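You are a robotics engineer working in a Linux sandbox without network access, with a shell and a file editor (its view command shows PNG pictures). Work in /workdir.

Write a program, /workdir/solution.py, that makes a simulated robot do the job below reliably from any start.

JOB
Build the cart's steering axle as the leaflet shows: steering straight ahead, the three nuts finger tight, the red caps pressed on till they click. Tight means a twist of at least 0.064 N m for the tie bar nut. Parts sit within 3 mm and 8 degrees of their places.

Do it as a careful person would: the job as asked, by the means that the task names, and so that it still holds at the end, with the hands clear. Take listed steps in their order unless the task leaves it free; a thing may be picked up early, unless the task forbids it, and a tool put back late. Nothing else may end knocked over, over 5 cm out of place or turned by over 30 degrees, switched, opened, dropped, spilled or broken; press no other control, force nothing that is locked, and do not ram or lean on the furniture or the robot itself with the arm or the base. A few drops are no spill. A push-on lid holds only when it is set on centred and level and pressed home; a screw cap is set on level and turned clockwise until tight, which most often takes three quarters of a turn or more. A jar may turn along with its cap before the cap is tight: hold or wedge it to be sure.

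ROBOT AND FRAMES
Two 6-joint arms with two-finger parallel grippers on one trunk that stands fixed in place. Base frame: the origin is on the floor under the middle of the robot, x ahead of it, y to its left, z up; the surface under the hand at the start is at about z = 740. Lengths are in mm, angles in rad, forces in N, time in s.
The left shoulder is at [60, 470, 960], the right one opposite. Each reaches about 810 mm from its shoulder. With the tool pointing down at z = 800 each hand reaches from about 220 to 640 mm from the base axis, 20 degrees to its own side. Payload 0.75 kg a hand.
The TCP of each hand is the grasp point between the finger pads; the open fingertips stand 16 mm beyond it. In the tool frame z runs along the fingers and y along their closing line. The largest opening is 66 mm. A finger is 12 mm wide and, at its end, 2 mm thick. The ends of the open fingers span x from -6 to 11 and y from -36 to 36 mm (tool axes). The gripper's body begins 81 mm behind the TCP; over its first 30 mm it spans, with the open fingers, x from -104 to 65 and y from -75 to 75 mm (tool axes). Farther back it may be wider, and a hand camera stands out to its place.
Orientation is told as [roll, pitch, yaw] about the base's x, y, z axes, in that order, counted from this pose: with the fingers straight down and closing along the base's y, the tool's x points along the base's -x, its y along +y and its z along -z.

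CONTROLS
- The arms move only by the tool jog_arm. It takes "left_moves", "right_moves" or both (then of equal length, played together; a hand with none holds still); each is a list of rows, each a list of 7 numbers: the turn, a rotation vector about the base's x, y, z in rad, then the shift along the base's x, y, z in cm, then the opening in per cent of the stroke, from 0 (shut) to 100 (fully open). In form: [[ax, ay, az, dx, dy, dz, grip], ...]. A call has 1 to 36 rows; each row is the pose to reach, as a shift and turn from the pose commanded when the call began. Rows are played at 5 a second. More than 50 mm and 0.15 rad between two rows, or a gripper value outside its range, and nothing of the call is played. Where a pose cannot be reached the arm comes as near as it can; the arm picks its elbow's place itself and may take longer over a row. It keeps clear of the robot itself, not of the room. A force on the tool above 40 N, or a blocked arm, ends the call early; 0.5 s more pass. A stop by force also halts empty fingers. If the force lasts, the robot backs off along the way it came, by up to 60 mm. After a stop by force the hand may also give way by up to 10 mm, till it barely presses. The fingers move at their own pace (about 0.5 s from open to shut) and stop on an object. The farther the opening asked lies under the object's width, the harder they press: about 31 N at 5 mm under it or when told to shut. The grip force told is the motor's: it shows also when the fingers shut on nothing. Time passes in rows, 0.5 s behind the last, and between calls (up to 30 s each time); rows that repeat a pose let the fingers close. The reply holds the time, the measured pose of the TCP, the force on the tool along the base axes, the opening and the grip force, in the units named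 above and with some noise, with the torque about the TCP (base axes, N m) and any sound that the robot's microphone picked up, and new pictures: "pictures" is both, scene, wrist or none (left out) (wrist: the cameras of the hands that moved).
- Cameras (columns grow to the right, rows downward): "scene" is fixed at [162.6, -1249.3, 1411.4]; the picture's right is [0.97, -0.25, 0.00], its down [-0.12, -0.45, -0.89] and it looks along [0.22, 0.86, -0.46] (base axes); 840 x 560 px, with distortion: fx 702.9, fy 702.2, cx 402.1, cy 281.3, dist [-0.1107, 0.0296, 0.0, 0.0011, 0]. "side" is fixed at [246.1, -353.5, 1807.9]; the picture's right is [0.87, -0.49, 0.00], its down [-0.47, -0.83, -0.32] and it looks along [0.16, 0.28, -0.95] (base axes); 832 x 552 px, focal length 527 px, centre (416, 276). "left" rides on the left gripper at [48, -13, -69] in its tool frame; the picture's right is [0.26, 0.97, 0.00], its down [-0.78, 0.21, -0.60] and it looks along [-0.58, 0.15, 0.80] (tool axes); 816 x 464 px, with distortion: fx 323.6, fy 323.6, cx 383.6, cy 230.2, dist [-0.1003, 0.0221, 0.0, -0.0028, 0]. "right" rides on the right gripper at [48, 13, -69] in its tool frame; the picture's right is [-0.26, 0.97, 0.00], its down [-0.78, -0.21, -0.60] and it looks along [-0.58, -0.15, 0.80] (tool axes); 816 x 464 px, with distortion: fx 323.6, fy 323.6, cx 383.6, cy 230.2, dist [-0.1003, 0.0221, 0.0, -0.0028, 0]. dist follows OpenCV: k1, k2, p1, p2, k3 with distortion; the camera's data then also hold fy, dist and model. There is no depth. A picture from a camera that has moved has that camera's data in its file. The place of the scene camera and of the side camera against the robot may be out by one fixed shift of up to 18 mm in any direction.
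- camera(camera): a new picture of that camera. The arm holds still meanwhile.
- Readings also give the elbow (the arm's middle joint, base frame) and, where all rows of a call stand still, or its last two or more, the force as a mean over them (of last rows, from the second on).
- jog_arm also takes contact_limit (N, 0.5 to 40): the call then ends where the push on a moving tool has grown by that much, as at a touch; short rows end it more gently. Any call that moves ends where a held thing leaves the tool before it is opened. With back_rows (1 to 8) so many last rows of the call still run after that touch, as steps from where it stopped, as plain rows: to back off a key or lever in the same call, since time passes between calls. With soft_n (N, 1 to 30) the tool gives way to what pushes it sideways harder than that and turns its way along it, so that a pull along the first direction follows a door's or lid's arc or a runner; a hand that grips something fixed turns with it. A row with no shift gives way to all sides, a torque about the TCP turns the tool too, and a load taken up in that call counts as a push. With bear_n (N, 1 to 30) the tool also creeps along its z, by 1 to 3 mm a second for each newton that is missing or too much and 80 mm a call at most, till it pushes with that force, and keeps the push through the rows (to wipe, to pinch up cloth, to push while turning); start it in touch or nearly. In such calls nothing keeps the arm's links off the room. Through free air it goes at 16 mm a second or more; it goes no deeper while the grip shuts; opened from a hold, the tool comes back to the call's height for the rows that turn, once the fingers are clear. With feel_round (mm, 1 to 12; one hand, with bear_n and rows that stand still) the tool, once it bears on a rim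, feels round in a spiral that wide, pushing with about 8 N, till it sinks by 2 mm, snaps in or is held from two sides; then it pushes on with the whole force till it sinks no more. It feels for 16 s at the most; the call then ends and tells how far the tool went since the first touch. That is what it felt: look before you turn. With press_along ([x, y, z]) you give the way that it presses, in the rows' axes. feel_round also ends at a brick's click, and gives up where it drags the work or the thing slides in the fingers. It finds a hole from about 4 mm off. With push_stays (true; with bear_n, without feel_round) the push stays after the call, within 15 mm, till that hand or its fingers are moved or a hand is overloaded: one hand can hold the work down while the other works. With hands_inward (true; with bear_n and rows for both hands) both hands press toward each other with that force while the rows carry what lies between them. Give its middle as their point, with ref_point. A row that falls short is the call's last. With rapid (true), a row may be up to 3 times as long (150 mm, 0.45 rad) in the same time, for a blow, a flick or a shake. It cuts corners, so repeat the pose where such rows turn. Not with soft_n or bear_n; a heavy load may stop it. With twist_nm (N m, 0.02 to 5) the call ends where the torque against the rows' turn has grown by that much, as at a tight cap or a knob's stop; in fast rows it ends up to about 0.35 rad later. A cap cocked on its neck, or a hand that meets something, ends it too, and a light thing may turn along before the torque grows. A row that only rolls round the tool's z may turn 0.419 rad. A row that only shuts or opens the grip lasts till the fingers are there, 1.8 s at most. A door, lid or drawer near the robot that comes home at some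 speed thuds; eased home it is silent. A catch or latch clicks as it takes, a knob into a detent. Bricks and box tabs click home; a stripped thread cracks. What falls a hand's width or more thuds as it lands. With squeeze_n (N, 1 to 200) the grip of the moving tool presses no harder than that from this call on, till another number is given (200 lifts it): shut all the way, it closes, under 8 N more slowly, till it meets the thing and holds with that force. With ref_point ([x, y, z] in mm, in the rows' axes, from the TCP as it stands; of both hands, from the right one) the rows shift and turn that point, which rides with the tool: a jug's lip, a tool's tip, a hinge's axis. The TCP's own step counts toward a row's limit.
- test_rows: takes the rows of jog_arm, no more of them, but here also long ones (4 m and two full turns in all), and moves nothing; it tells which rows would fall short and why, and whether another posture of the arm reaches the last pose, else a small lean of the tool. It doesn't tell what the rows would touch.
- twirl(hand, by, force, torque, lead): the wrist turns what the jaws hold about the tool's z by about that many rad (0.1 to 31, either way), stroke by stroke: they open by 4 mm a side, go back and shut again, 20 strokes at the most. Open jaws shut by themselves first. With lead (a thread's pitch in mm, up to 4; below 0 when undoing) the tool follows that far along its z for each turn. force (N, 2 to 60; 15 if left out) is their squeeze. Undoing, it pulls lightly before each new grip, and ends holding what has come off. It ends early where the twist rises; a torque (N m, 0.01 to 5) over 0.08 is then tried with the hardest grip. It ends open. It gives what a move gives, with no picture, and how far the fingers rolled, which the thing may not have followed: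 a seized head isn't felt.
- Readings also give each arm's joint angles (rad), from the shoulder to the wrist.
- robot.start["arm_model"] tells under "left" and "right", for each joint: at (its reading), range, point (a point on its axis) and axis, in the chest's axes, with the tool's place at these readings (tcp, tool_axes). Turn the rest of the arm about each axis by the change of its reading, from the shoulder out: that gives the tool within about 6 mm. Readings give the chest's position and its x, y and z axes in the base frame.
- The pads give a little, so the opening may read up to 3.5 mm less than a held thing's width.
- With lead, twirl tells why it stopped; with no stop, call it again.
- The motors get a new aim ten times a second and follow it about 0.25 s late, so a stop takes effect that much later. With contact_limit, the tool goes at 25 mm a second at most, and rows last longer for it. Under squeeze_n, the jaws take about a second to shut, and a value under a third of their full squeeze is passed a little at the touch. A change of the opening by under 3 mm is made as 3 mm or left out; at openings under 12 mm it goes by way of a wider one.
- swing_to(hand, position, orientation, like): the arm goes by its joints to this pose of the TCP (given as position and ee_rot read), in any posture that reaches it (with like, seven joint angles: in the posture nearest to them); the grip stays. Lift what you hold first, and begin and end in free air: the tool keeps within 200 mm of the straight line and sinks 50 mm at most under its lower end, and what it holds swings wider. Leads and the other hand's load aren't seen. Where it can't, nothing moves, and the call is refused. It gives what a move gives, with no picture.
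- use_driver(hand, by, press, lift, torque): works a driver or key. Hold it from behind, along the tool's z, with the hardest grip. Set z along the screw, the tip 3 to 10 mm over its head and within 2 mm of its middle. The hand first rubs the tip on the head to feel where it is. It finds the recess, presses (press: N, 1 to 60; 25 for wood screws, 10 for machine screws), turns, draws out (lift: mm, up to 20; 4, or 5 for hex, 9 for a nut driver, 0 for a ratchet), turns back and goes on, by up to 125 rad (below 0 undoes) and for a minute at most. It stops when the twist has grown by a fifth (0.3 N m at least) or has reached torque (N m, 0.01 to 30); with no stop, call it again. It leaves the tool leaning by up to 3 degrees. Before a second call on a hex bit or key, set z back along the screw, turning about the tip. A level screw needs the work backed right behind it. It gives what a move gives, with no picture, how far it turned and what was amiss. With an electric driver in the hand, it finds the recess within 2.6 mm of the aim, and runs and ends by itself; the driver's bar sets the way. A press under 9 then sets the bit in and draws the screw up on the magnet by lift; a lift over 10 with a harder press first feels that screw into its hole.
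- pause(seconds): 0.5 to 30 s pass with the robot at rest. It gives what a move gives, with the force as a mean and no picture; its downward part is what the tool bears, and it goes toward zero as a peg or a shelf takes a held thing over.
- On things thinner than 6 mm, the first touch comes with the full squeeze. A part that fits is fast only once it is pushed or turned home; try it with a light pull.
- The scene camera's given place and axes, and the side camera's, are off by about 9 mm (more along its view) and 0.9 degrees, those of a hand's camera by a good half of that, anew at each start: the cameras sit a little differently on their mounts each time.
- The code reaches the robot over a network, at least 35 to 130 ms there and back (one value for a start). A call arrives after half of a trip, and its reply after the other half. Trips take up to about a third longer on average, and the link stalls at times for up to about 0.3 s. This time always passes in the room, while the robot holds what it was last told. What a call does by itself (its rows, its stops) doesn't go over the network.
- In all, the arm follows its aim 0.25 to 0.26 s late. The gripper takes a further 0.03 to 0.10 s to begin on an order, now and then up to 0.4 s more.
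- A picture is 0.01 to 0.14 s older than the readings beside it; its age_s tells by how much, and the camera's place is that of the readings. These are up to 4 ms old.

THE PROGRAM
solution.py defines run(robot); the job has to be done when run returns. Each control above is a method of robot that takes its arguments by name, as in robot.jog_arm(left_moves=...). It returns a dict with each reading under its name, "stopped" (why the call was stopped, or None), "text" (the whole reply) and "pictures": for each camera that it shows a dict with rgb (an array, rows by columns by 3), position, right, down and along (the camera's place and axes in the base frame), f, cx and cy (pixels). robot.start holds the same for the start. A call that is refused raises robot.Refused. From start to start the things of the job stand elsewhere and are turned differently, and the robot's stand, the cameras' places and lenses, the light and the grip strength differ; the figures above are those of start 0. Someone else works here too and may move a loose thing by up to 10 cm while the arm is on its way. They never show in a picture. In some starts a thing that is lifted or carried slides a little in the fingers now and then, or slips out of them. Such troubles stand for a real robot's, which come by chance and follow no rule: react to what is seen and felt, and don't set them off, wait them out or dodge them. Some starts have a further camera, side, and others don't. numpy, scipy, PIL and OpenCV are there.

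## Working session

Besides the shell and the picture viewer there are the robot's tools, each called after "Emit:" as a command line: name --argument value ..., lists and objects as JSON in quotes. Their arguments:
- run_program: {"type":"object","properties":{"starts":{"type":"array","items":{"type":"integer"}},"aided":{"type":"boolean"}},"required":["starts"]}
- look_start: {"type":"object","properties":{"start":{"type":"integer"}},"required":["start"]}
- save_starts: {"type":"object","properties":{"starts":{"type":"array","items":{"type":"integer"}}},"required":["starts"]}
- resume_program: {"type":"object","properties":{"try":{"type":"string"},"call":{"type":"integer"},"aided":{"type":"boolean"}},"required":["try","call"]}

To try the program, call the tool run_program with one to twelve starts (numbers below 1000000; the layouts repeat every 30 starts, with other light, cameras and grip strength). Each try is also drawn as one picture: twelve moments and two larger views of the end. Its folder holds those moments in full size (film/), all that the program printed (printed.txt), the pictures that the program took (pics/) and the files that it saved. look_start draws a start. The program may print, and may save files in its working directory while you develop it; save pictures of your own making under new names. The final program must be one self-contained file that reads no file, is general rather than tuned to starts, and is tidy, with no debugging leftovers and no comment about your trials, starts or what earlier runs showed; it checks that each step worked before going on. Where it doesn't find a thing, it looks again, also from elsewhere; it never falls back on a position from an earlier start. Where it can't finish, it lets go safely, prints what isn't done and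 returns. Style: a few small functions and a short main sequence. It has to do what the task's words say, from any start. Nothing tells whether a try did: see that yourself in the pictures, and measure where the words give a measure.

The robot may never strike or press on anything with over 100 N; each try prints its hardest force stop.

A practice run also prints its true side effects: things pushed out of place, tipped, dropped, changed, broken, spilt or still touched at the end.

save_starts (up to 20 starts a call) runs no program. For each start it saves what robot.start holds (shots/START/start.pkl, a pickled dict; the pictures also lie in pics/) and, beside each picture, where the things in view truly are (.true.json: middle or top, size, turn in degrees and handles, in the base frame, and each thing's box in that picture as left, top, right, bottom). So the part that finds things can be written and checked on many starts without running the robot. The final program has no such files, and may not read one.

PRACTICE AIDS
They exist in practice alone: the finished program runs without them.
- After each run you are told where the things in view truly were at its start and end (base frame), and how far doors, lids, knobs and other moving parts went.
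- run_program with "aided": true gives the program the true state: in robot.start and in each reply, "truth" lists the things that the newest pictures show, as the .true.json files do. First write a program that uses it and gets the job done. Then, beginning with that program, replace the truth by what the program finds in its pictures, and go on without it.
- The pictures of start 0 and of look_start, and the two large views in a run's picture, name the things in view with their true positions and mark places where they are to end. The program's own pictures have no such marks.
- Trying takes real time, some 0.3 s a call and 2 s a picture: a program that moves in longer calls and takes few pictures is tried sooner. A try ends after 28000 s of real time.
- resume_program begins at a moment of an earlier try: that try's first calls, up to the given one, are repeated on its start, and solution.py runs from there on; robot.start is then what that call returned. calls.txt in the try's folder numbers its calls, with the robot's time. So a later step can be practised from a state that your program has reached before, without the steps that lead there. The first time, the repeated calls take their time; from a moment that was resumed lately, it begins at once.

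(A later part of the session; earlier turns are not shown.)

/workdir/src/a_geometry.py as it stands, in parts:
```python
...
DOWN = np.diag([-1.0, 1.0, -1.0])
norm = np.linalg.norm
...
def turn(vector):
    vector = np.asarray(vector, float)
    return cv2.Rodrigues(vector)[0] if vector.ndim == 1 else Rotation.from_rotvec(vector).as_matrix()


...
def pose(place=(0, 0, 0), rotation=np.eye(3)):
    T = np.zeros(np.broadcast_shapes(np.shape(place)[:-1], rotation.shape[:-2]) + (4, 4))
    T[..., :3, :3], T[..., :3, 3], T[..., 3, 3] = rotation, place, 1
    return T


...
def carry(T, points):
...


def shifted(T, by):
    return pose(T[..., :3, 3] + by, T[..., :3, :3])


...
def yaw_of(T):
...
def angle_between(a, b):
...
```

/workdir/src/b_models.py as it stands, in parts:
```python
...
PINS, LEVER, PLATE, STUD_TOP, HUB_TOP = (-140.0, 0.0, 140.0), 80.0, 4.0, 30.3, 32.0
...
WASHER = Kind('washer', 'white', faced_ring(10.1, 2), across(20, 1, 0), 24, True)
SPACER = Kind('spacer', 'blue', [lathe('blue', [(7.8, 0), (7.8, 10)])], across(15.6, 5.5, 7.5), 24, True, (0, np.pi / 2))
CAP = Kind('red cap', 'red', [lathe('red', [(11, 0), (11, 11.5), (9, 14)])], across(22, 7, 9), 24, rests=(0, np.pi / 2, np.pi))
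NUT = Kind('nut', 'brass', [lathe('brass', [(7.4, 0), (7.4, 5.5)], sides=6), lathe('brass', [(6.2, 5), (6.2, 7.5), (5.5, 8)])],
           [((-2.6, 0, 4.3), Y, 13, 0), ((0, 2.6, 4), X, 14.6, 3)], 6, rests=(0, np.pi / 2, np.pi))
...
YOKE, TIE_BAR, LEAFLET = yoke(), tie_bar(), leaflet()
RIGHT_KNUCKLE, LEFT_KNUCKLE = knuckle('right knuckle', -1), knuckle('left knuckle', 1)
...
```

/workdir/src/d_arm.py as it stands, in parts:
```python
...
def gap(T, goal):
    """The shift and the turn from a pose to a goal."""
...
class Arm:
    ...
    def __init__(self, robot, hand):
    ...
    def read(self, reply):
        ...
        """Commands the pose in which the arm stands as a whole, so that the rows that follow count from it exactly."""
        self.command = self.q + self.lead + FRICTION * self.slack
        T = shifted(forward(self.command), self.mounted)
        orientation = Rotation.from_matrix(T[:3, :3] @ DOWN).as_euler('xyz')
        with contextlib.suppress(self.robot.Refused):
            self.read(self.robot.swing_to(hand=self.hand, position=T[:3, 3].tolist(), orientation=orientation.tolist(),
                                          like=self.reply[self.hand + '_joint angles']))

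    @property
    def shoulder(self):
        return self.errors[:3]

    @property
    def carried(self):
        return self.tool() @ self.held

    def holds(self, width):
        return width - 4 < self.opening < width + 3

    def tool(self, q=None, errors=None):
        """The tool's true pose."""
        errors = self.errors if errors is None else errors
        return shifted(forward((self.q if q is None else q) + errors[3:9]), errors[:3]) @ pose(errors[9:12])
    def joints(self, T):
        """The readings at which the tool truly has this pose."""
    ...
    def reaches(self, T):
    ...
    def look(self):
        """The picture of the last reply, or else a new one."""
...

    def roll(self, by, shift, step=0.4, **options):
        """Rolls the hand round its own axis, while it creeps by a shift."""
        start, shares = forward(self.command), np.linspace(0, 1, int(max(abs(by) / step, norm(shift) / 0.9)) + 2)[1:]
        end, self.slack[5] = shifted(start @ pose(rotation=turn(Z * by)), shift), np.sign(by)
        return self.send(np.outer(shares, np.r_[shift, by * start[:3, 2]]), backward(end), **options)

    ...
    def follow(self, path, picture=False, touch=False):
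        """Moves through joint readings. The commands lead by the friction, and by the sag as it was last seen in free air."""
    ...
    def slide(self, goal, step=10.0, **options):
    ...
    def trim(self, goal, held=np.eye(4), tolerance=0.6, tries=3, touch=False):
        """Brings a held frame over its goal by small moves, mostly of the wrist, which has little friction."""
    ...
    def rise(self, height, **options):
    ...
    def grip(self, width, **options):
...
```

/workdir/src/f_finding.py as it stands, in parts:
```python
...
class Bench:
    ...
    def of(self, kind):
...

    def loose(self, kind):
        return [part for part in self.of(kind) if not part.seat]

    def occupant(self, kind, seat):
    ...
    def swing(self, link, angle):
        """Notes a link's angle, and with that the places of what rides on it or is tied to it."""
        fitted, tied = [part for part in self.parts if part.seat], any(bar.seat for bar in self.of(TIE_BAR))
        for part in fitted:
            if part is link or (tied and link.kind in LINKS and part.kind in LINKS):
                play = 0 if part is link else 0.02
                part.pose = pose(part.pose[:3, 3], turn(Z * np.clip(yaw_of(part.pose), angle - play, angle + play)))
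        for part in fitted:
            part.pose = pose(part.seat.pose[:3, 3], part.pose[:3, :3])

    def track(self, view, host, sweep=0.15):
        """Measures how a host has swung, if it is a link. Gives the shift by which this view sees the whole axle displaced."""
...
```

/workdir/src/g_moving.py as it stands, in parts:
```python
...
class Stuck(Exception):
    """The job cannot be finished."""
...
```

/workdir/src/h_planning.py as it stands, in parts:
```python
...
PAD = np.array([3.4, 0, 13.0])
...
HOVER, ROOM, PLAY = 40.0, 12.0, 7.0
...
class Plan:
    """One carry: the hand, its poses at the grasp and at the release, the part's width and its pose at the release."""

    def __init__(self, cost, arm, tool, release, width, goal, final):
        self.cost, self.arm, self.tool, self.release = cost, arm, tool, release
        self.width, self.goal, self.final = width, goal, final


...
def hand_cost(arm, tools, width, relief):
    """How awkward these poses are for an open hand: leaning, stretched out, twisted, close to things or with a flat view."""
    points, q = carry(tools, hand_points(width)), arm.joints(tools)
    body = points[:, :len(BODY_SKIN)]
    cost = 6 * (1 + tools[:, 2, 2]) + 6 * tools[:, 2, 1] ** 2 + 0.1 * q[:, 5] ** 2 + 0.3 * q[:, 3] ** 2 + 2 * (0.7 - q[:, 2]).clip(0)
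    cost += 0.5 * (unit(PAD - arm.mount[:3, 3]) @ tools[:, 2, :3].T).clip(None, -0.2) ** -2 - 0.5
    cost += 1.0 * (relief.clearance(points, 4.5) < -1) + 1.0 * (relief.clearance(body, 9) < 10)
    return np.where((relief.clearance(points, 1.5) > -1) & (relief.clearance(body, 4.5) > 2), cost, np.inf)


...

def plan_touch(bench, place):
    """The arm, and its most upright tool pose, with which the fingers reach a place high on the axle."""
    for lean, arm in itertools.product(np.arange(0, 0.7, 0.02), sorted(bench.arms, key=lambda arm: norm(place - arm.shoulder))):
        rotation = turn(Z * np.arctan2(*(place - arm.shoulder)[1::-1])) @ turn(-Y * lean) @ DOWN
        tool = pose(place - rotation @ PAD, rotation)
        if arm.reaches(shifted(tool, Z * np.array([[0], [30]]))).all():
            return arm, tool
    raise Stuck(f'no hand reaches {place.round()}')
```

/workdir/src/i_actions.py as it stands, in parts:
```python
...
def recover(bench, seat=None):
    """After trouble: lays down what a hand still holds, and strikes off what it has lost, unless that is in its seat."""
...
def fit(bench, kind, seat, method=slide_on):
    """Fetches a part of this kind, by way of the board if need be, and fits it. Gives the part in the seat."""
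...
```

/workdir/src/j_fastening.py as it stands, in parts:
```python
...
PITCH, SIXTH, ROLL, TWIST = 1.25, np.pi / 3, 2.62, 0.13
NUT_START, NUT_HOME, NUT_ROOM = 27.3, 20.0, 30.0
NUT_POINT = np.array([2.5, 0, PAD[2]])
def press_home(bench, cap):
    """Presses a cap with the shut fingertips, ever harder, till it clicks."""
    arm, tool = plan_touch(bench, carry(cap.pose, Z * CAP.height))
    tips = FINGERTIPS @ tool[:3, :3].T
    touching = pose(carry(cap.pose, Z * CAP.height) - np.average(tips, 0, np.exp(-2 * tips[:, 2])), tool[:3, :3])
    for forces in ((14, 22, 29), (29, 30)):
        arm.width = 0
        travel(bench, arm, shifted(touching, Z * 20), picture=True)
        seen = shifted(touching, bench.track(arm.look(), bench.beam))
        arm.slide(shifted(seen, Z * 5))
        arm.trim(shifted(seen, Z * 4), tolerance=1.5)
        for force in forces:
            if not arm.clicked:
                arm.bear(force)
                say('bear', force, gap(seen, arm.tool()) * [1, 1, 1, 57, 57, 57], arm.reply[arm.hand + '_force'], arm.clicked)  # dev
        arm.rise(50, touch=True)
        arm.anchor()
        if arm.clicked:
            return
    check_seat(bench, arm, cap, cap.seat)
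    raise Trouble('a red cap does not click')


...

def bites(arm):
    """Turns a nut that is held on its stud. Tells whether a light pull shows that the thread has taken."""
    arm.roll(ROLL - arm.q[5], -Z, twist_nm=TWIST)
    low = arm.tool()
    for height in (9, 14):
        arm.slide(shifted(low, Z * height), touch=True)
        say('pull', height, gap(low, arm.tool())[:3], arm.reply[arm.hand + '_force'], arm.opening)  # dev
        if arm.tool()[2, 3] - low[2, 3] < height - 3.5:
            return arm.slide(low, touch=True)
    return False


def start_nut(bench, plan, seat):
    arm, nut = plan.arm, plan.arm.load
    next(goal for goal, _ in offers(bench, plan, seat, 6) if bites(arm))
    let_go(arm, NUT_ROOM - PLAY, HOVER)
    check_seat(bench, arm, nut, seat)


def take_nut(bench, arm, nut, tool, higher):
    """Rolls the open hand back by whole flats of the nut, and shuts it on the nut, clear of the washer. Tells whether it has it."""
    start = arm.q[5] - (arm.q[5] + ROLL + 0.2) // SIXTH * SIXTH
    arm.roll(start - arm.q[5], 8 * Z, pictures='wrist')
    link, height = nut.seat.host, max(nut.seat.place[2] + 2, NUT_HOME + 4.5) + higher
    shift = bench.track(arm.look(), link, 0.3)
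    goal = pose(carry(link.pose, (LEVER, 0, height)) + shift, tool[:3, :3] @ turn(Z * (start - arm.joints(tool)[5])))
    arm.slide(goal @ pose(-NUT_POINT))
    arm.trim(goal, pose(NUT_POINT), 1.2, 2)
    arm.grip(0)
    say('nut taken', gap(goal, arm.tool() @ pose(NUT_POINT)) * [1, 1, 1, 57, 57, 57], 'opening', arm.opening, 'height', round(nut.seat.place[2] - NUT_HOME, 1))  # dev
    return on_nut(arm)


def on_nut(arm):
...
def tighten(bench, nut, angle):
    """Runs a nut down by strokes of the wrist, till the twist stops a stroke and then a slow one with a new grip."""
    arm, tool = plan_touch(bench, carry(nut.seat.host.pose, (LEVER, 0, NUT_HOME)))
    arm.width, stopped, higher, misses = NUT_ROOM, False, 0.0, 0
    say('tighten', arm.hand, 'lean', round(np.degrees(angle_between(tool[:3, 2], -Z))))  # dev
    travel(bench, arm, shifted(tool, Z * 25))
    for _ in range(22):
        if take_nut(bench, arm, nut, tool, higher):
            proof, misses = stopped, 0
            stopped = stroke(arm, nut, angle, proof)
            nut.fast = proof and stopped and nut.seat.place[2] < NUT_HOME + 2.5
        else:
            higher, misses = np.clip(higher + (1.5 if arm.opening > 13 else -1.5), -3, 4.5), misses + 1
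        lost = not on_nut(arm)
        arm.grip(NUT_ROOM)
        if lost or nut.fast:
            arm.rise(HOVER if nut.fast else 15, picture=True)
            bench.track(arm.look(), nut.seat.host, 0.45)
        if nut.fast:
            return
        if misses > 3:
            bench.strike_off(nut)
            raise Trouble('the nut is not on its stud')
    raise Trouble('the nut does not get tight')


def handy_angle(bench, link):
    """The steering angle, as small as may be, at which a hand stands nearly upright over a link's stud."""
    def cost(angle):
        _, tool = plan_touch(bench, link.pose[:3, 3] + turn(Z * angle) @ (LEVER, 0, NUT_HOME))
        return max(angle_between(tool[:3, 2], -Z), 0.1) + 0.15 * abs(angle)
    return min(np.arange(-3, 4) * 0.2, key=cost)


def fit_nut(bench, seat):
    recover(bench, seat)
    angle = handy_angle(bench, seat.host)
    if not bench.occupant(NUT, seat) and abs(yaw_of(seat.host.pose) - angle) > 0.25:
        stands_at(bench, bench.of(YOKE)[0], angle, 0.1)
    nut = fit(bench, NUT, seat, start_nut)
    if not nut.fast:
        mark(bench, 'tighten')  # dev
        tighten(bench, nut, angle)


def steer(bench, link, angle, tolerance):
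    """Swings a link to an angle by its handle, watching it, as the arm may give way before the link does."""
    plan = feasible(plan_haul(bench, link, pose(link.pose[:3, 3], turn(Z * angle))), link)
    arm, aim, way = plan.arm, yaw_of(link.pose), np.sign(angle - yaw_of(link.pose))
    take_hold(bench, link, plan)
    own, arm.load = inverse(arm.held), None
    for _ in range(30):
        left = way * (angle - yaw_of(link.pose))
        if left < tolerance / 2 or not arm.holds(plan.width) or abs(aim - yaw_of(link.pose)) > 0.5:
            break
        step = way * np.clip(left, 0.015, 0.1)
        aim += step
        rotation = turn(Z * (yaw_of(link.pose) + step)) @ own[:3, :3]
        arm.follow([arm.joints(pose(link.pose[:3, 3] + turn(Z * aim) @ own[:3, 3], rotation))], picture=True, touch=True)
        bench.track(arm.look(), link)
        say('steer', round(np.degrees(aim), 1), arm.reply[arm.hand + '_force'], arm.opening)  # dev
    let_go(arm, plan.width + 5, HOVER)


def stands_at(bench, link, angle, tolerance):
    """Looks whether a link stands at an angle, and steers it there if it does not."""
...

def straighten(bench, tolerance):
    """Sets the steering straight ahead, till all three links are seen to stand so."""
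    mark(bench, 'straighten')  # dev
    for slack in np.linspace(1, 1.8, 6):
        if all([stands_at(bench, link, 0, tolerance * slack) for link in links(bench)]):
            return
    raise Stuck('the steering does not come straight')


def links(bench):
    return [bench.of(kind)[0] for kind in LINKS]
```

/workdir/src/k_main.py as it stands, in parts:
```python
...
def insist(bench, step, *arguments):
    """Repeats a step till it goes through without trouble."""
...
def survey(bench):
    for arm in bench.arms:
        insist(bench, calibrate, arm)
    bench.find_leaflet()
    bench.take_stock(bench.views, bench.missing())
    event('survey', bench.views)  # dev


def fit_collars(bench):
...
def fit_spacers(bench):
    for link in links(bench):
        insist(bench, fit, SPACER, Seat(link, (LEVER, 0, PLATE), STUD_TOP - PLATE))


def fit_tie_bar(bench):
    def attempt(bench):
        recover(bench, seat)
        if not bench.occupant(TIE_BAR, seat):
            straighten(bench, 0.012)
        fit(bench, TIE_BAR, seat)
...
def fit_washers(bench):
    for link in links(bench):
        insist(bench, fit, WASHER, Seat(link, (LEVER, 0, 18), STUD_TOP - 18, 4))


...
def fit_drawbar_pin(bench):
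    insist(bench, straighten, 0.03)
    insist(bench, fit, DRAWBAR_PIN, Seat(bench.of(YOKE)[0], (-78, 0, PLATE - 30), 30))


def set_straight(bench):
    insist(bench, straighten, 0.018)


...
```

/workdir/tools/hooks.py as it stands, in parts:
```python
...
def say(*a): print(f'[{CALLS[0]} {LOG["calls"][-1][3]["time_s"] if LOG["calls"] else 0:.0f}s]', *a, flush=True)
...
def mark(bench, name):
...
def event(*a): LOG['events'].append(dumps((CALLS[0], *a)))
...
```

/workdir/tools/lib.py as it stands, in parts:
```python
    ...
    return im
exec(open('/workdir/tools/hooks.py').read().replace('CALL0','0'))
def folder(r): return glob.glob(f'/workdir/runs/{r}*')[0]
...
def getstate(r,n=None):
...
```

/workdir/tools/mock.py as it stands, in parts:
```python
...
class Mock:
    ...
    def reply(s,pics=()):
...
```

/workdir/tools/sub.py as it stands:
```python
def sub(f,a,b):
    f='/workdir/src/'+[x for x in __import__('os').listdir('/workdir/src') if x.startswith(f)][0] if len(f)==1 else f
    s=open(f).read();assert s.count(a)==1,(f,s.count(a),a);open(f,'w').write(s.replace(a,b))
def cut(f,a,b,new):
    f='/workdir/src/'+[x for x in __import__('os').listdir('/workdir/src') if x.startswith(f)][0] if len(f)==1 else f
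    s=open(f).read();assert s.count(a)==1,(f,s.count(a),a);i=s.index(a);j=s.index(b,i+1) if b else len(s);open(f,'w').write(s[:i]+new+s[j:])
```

```bash
cd /workdir
cat > /tmp/e3.py <<'E'
import sys; sys.path.insert(0,'/workdir/tools')
from sub import *
sub('d',"norm(shift) / 0.9))","norm(shift) / 1.8))")
sub('d',"def roll(self, by, shift, step=0.4, **options):","def roll(self, by, shift=0 * Z, step=0.4, **options):")
sub('d',"""    @property
    def carried(self):""","""    @property
    def push(self):
        \"\"\"The upward force on the tool.\"\"\"
        return self.reply[self.hand + '_force'][2]

    @property
    def carried(self):""")
sub('h',"+ 2 * (0.7 - q[:, 2]).clip(0)","+ 3 * (0.85 - q[:, 2]).clip(0)")
cut('h','def plan_touch(',None,'''def plan_touch(bench, place):
    """The best way to reach a place high on the axle: with the hand upright, and the arm bent enough to move finely."""
    plans, leans = [], np.arange(0, 0.7, 0.02)
    for arm in bench.arms:
        rotations = turn(Z * np.arctan2(*(place - arm.shoulder)[1::-1])) @ turn(-Y * leans[:, None]) @ DOWN
        tools = pose(place - rotations @ PAD, rotations)
        costs = leans + 0.5 * (0.9 - arm.joints(tools)[:, 2]).clip(0) + 10 * ~arm.reaches(shifted(tools, Z * 30))
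        plans.append(Plan(costs.min(), arm, tools[costs.argmin()]))
    return min(plans, key=lambda plan: plan.cost)


def handy_angle(bench, link):
    """The angle of a link at which a hand works well at its stud, with a liking for the angle that it has."""
    def cost(angle):
        place = link.pose[:3, 3] + turn(Z * angle) @ (LEVER, 0, 20)
        return plan_touch(bench, place).cost + 0.05 * (angle != now) + 0.03 * abs(angle) + 0.01 * abs(angle - now)
    now = yaw_of(link.pose)
    return min([now, *np.linspace(-1.1, 1.1, 11)], key=cost)
''')
sub('h',"def __init__(self, cost, arm, tool, release, width, goal, final):","def __init__(self, cost, arm, tool, release=None, width=0, goal=None, final=False):")
sub('j',"""    arm, tool = plan_touch(bench, carry(cap.pose, Z * CAP.height))
""","""    plan = plan_touch(bench, carry(cap.pose, Z * CAP.height))
    arm, tool = plan.arm, plan.tool
""")
cut('j','def bites(','def start_nut(','''def bites(arm):
    """Turns a nut that is held on its stud. Tells whether a light pull shows that the thread has taken."""
    if arm.q[5] > 0.6:
        arm.roll(-arm.q[5])
    arm.roll(ROLL - arm.q[5], -Z)
    low = arm.tool()
    for height in (10, 15):
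        arm.slide(shifted(low, Z * height), touch=True)
        say('pull', height, gap(low, arm.tool())[:3], arm.reply[arm.hand + '_force'], arm.opening)  # dev
        risen = arm.tool()[2, 3] - low[2, 3]
        if risen < height - 4 and arm.push < -4:
            return arm.slide(low, touch=True)
        if risen > 7.5:
            break
    return False


''')
sub('j',"""    arm.roll(start - arm.q[5], 8 * Z, pictures='wrist')
""","""    arm.roll(start - arm.q[5], pictures='wrist')
""")
sub('j',"arm.trim(goal, pose(NUT_POINT), 1.2, 2)","arm.trim(goal, pose(NUT_POINT), 1.5, 6)")
sub('j',"""    arm, tool = plan_touch(bench, carry(nut.seat.host.pose, (LEVER, 0, NUT_HOME)))
    arm.width, stopped""","""    plan = plan_touch(bench, carry(nut.seat.host.pose, (LEVER, 0, NUT_HOME)))
    arm, tool = plan.arm, plan.tool
    arm.width, stopped""")
sub('j',"'lean', round(np.degrees(angle_between(tool[:3, 2], -Z))))","'lean', round(np.degrees(angle_between(tool[:3, 2], -Z))), 'bend', arm.joints(tool)[2].round(2))")
sub('j',"""        lost = not on_nut(arm)
        arm.grip(NUT_ROOM)
        if lost or nut.fast:
            arm.rise(HOVER if nut.fast else 15, picture=True)
            bench.track(arm.look(), nut.seat.host, 0.45)
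        if nut.fast:
            return
""","""        arm.grip(NUT_ROOM)
        arm.rise(HOVER if nut.fast else 12, picture=nut.fast)
        if nut.fast:
            bench.track(arm.look(), nut.seat.host, 0.3)
            return
""")
sub('j',"shift = bench.track(arm.look(), link, 0.3)\n    goal","shift = bench.track(arm.look(), link, 0.45)\n    goal")
sub('j',"nut.fast = proof and stopped and nut.seat.place[2] < NUT_HOME + 2.5","nut.fast = bool(proof and stopped and nut.seat.place[2] < NUT_HOME + 2.5)")
cut('j','def handy_angle(','def steer(','''def fit_nut(bench, seat):
    nut = fit_on_stud(bench, NUT, seat, start_nut)
    if not nut.fast:
        mark(bench, 'tighten')  # dev
        tighten(bench, nut, handy_angle(bench, seat.host))


def fit_on_stud(bench, kind, seat, method=slide_on):
    """Swings a link to where its stud is handy, and fits a part on that."""
    recover(bench, seat)
    angle, link = handy_angle(bench, seat.host), bench.of(YOKE)[0] if bench.tied else seat.host
    if abs(angle - yaw_of(seat.host.pose)) > 0.15 and not bench.occupant(kind, seat):
        stands_at(bench, link, angle, 0.1)
    return fit(bench, kind, seat, method)


''')
sub('j',"""        step = way * np.clip(left, 0.015, 0.1)
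        aim += step
        rotation = turn(Z * (yaw_of(link.pose) + step)) @ own[:3, :3]
        arm.follow([arm.joints(pose(link.pose[:3, 3] + turn(Z * aim) @ own[:3, 3], rotation))], picture=True, touch=True)
        bench.track(arm.look(), link)
""","""        step = way * np.clip(left - 0.03 * (left > 0.1), 0.015, 0.3)
        aim += step
        bench.swing(link, yaw_of(link.pose) + step)
        arm.follow([arm.joints(pose(link.pose[:3, 3] + turn(Z * aim) @ own[:3, 3], link.pose[:3, :3] @ own[:3, :3]))], picture=True, touch=True)
        bench.track(arm.look(), link, 0.3)
""")
cut('j','def straighten(','def links(','''def set_steering(bench, angle, tolerance):
    """Sets the steering to an angle, till all three links are seen to stand so."""
    mark(bench, 'set_steering')  # dev
    for slack in np.linspace(1, 1.8, 6):
        if all([stands_at(bench, bench.of(kind)[0], angle, tolerance * slack) for kind in (YOKE, RIGHT_KNUCKLE, LEFT_KNUCKLE)]):
            return
    raise Stuck('the steering does not stay where it is set')


''')
sub('f',"""        fitted, tied = [part for part in self.parts if part.seat], any(bar.seat for bar in self.of(TIE_BAR))
""","""        fitted = [part for part in self.parts if part.seat]
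""")
sub('f',"(tied and link.kind","(self.tied and link.kind")
sub('f',"""    def loose(self, kind):""","""    @property
    def tied(self):
        return any(bar.seat for bar in self.of(TIE_BAR))

    def loose(self, kind):""")
sub('k',"insist(bench, fit, SPACER,","insist(bench, fit_on_stud, SPACER,")
sub('k',"insist(bench, fit, WASHER,","insist(bench, fit_on_stud, WASHER,")
sub('k',"straighten(bench, 0.012)","set_steering(bench, handy_angle(bench, seat.host), 0.012)")
sub('k',"""    for link in links(bench):
        insist(bench, fit_nut""","""    for link in links(bench)[::-1]:
        insist(bench, fit_nut""")
sub('k',"insist(bench, straighten, 0.03)","insist(bench, set_steering, 0, 0.05)")
sub('k',"insist(bench, straighten, 0.018)","insist(bench, set_steering, 0, 0.018)")
sub('k',"    event('survey', bench.views)  # dev\n","    event('survey', bench.views)  # dev\n    bench.views = []\n")
E
python3 /tmp/e3.py; cat > /tmp/h1.py <<'E'
exec(open('/workdir/tools/lib.py').read())
B=getstate('017_start0',497)
sh=[a.errors[:3].copy() for a in B.arms]
for off in ((0,0),(50,0),(0,50),(0,-50),(-50,0),(-50,50),(-50,-50)):
    for a,s in zip(B.arms,sh): a.errors[:3]=s-(*off,0)
    B.swing(links(B)[1],0);B.swing(links(B)[1],0.02);B.swing(links(B)[1],-0.02);B.swing(links(B)[1],0)
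    out=[]
    for l in links(B)+links(B)[::-1]:
        a=handy_angle(B,l);B.swing(l,a);p=plan_touch(B,carry(l.pose,(80,0,20)))
        out.append(f"{l.kind.name[0]} {a:.2f} {p.arm.hand[0]} lean {np.degrees(angle_between(p.tool[:3,2],-Z)):.0f} b {p.arm.joints(p.tool)[2]:.2f}")
    print(off,' | '.join(out))
E
python3 /tmp/h1.py
```

```text
(0, 0) r 0.00 r lean 0 b 0.96 | y -1.10 r lean 0 b 0.92 | l 0.88 l lean 0 b 1.00 | l 0.88 l lean 0 b 1.00 | y -1.10 r lean 0 b 0.92 | r -1.08 r lean 0 b 1.39
(50, 0) r -0.66 r lean 0 b 0.92 | y -1.10 r lean 3 b 0.71 | l 1.10 l lean 0 b 0.83 | l 1.10 l lean 0 b 0.83 | y -1.10 r lean 3 b 0.71 | r -1.08 r lean 0 b 1.14
(0, 50) r -0.44 r lean 0 b 0.95 | y 1.10 l lean 1 b 0.71 | l 1.08 l lean 0 b 1.27 | l 1.08 l lean 0 b 1.27 | y 1.10 l lean 1 b 0.71 | r -0.44 r lean 0 b 0.95
(0, -50) r 0.00 r lean 0 b 1.12 | y -0.66 r lean 0 b 0.90 | l 1.10 l lean 0 b 0.90 | l 1.10 l lean 0 b 0.90 | y -0.66 r lean 0 b 0.90 | r -0.64 r lean 0 b 1.32
(-50, 0) r 0.00 r lean 0 b 1.23 | y -0.66 r lean 0 b 0.94 | l 0.22 l lean 0 b 0.93 | l 0.22 l lean 0 b 0.93 | y -0.66 r lean 0 b 0.94 | r -0.64 r lean 0 b 1.44
(-50, 50) r 0.00 r lean 0 b 1.04 | y -1.10 r lean 0 b 0.93 | l -1.08 l lean 0 b 0.94 | l -1.08 l lean 0 b 0.94 | y -1.10 r lean 0 b 0.93 | r -1.08 r lean 0 b 1.47
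(-50, -50) r 0.00 r lean 0 b 1.37 | y 0.00 r lean 0 b 0.85 | l 0.66 l lean 0 b 0.91 | l 0.66 l lean 0 b 0.91 | y -0.22 r lean 0 b 0.95 | r -0.20 r lean 0 b 1.42
```

```bash
cd /workdir && ls && wc -l src/*
```

```text
bak
pics
runs
shots
solution.py
src
start0
tools
v
  169 src/a_geometry.py
  171 src/b_models.py
  134 src/c_view.py
  199 src/d_arm.py
   49 src/e_calibration.py
  345 src/f_finding.py
   88 src/g_moving.py
  137 src/h_planning.py
  270 src/i_actions.py
  177 src/j_fastening.py
  102 src/k_main.py
 1841 total
```

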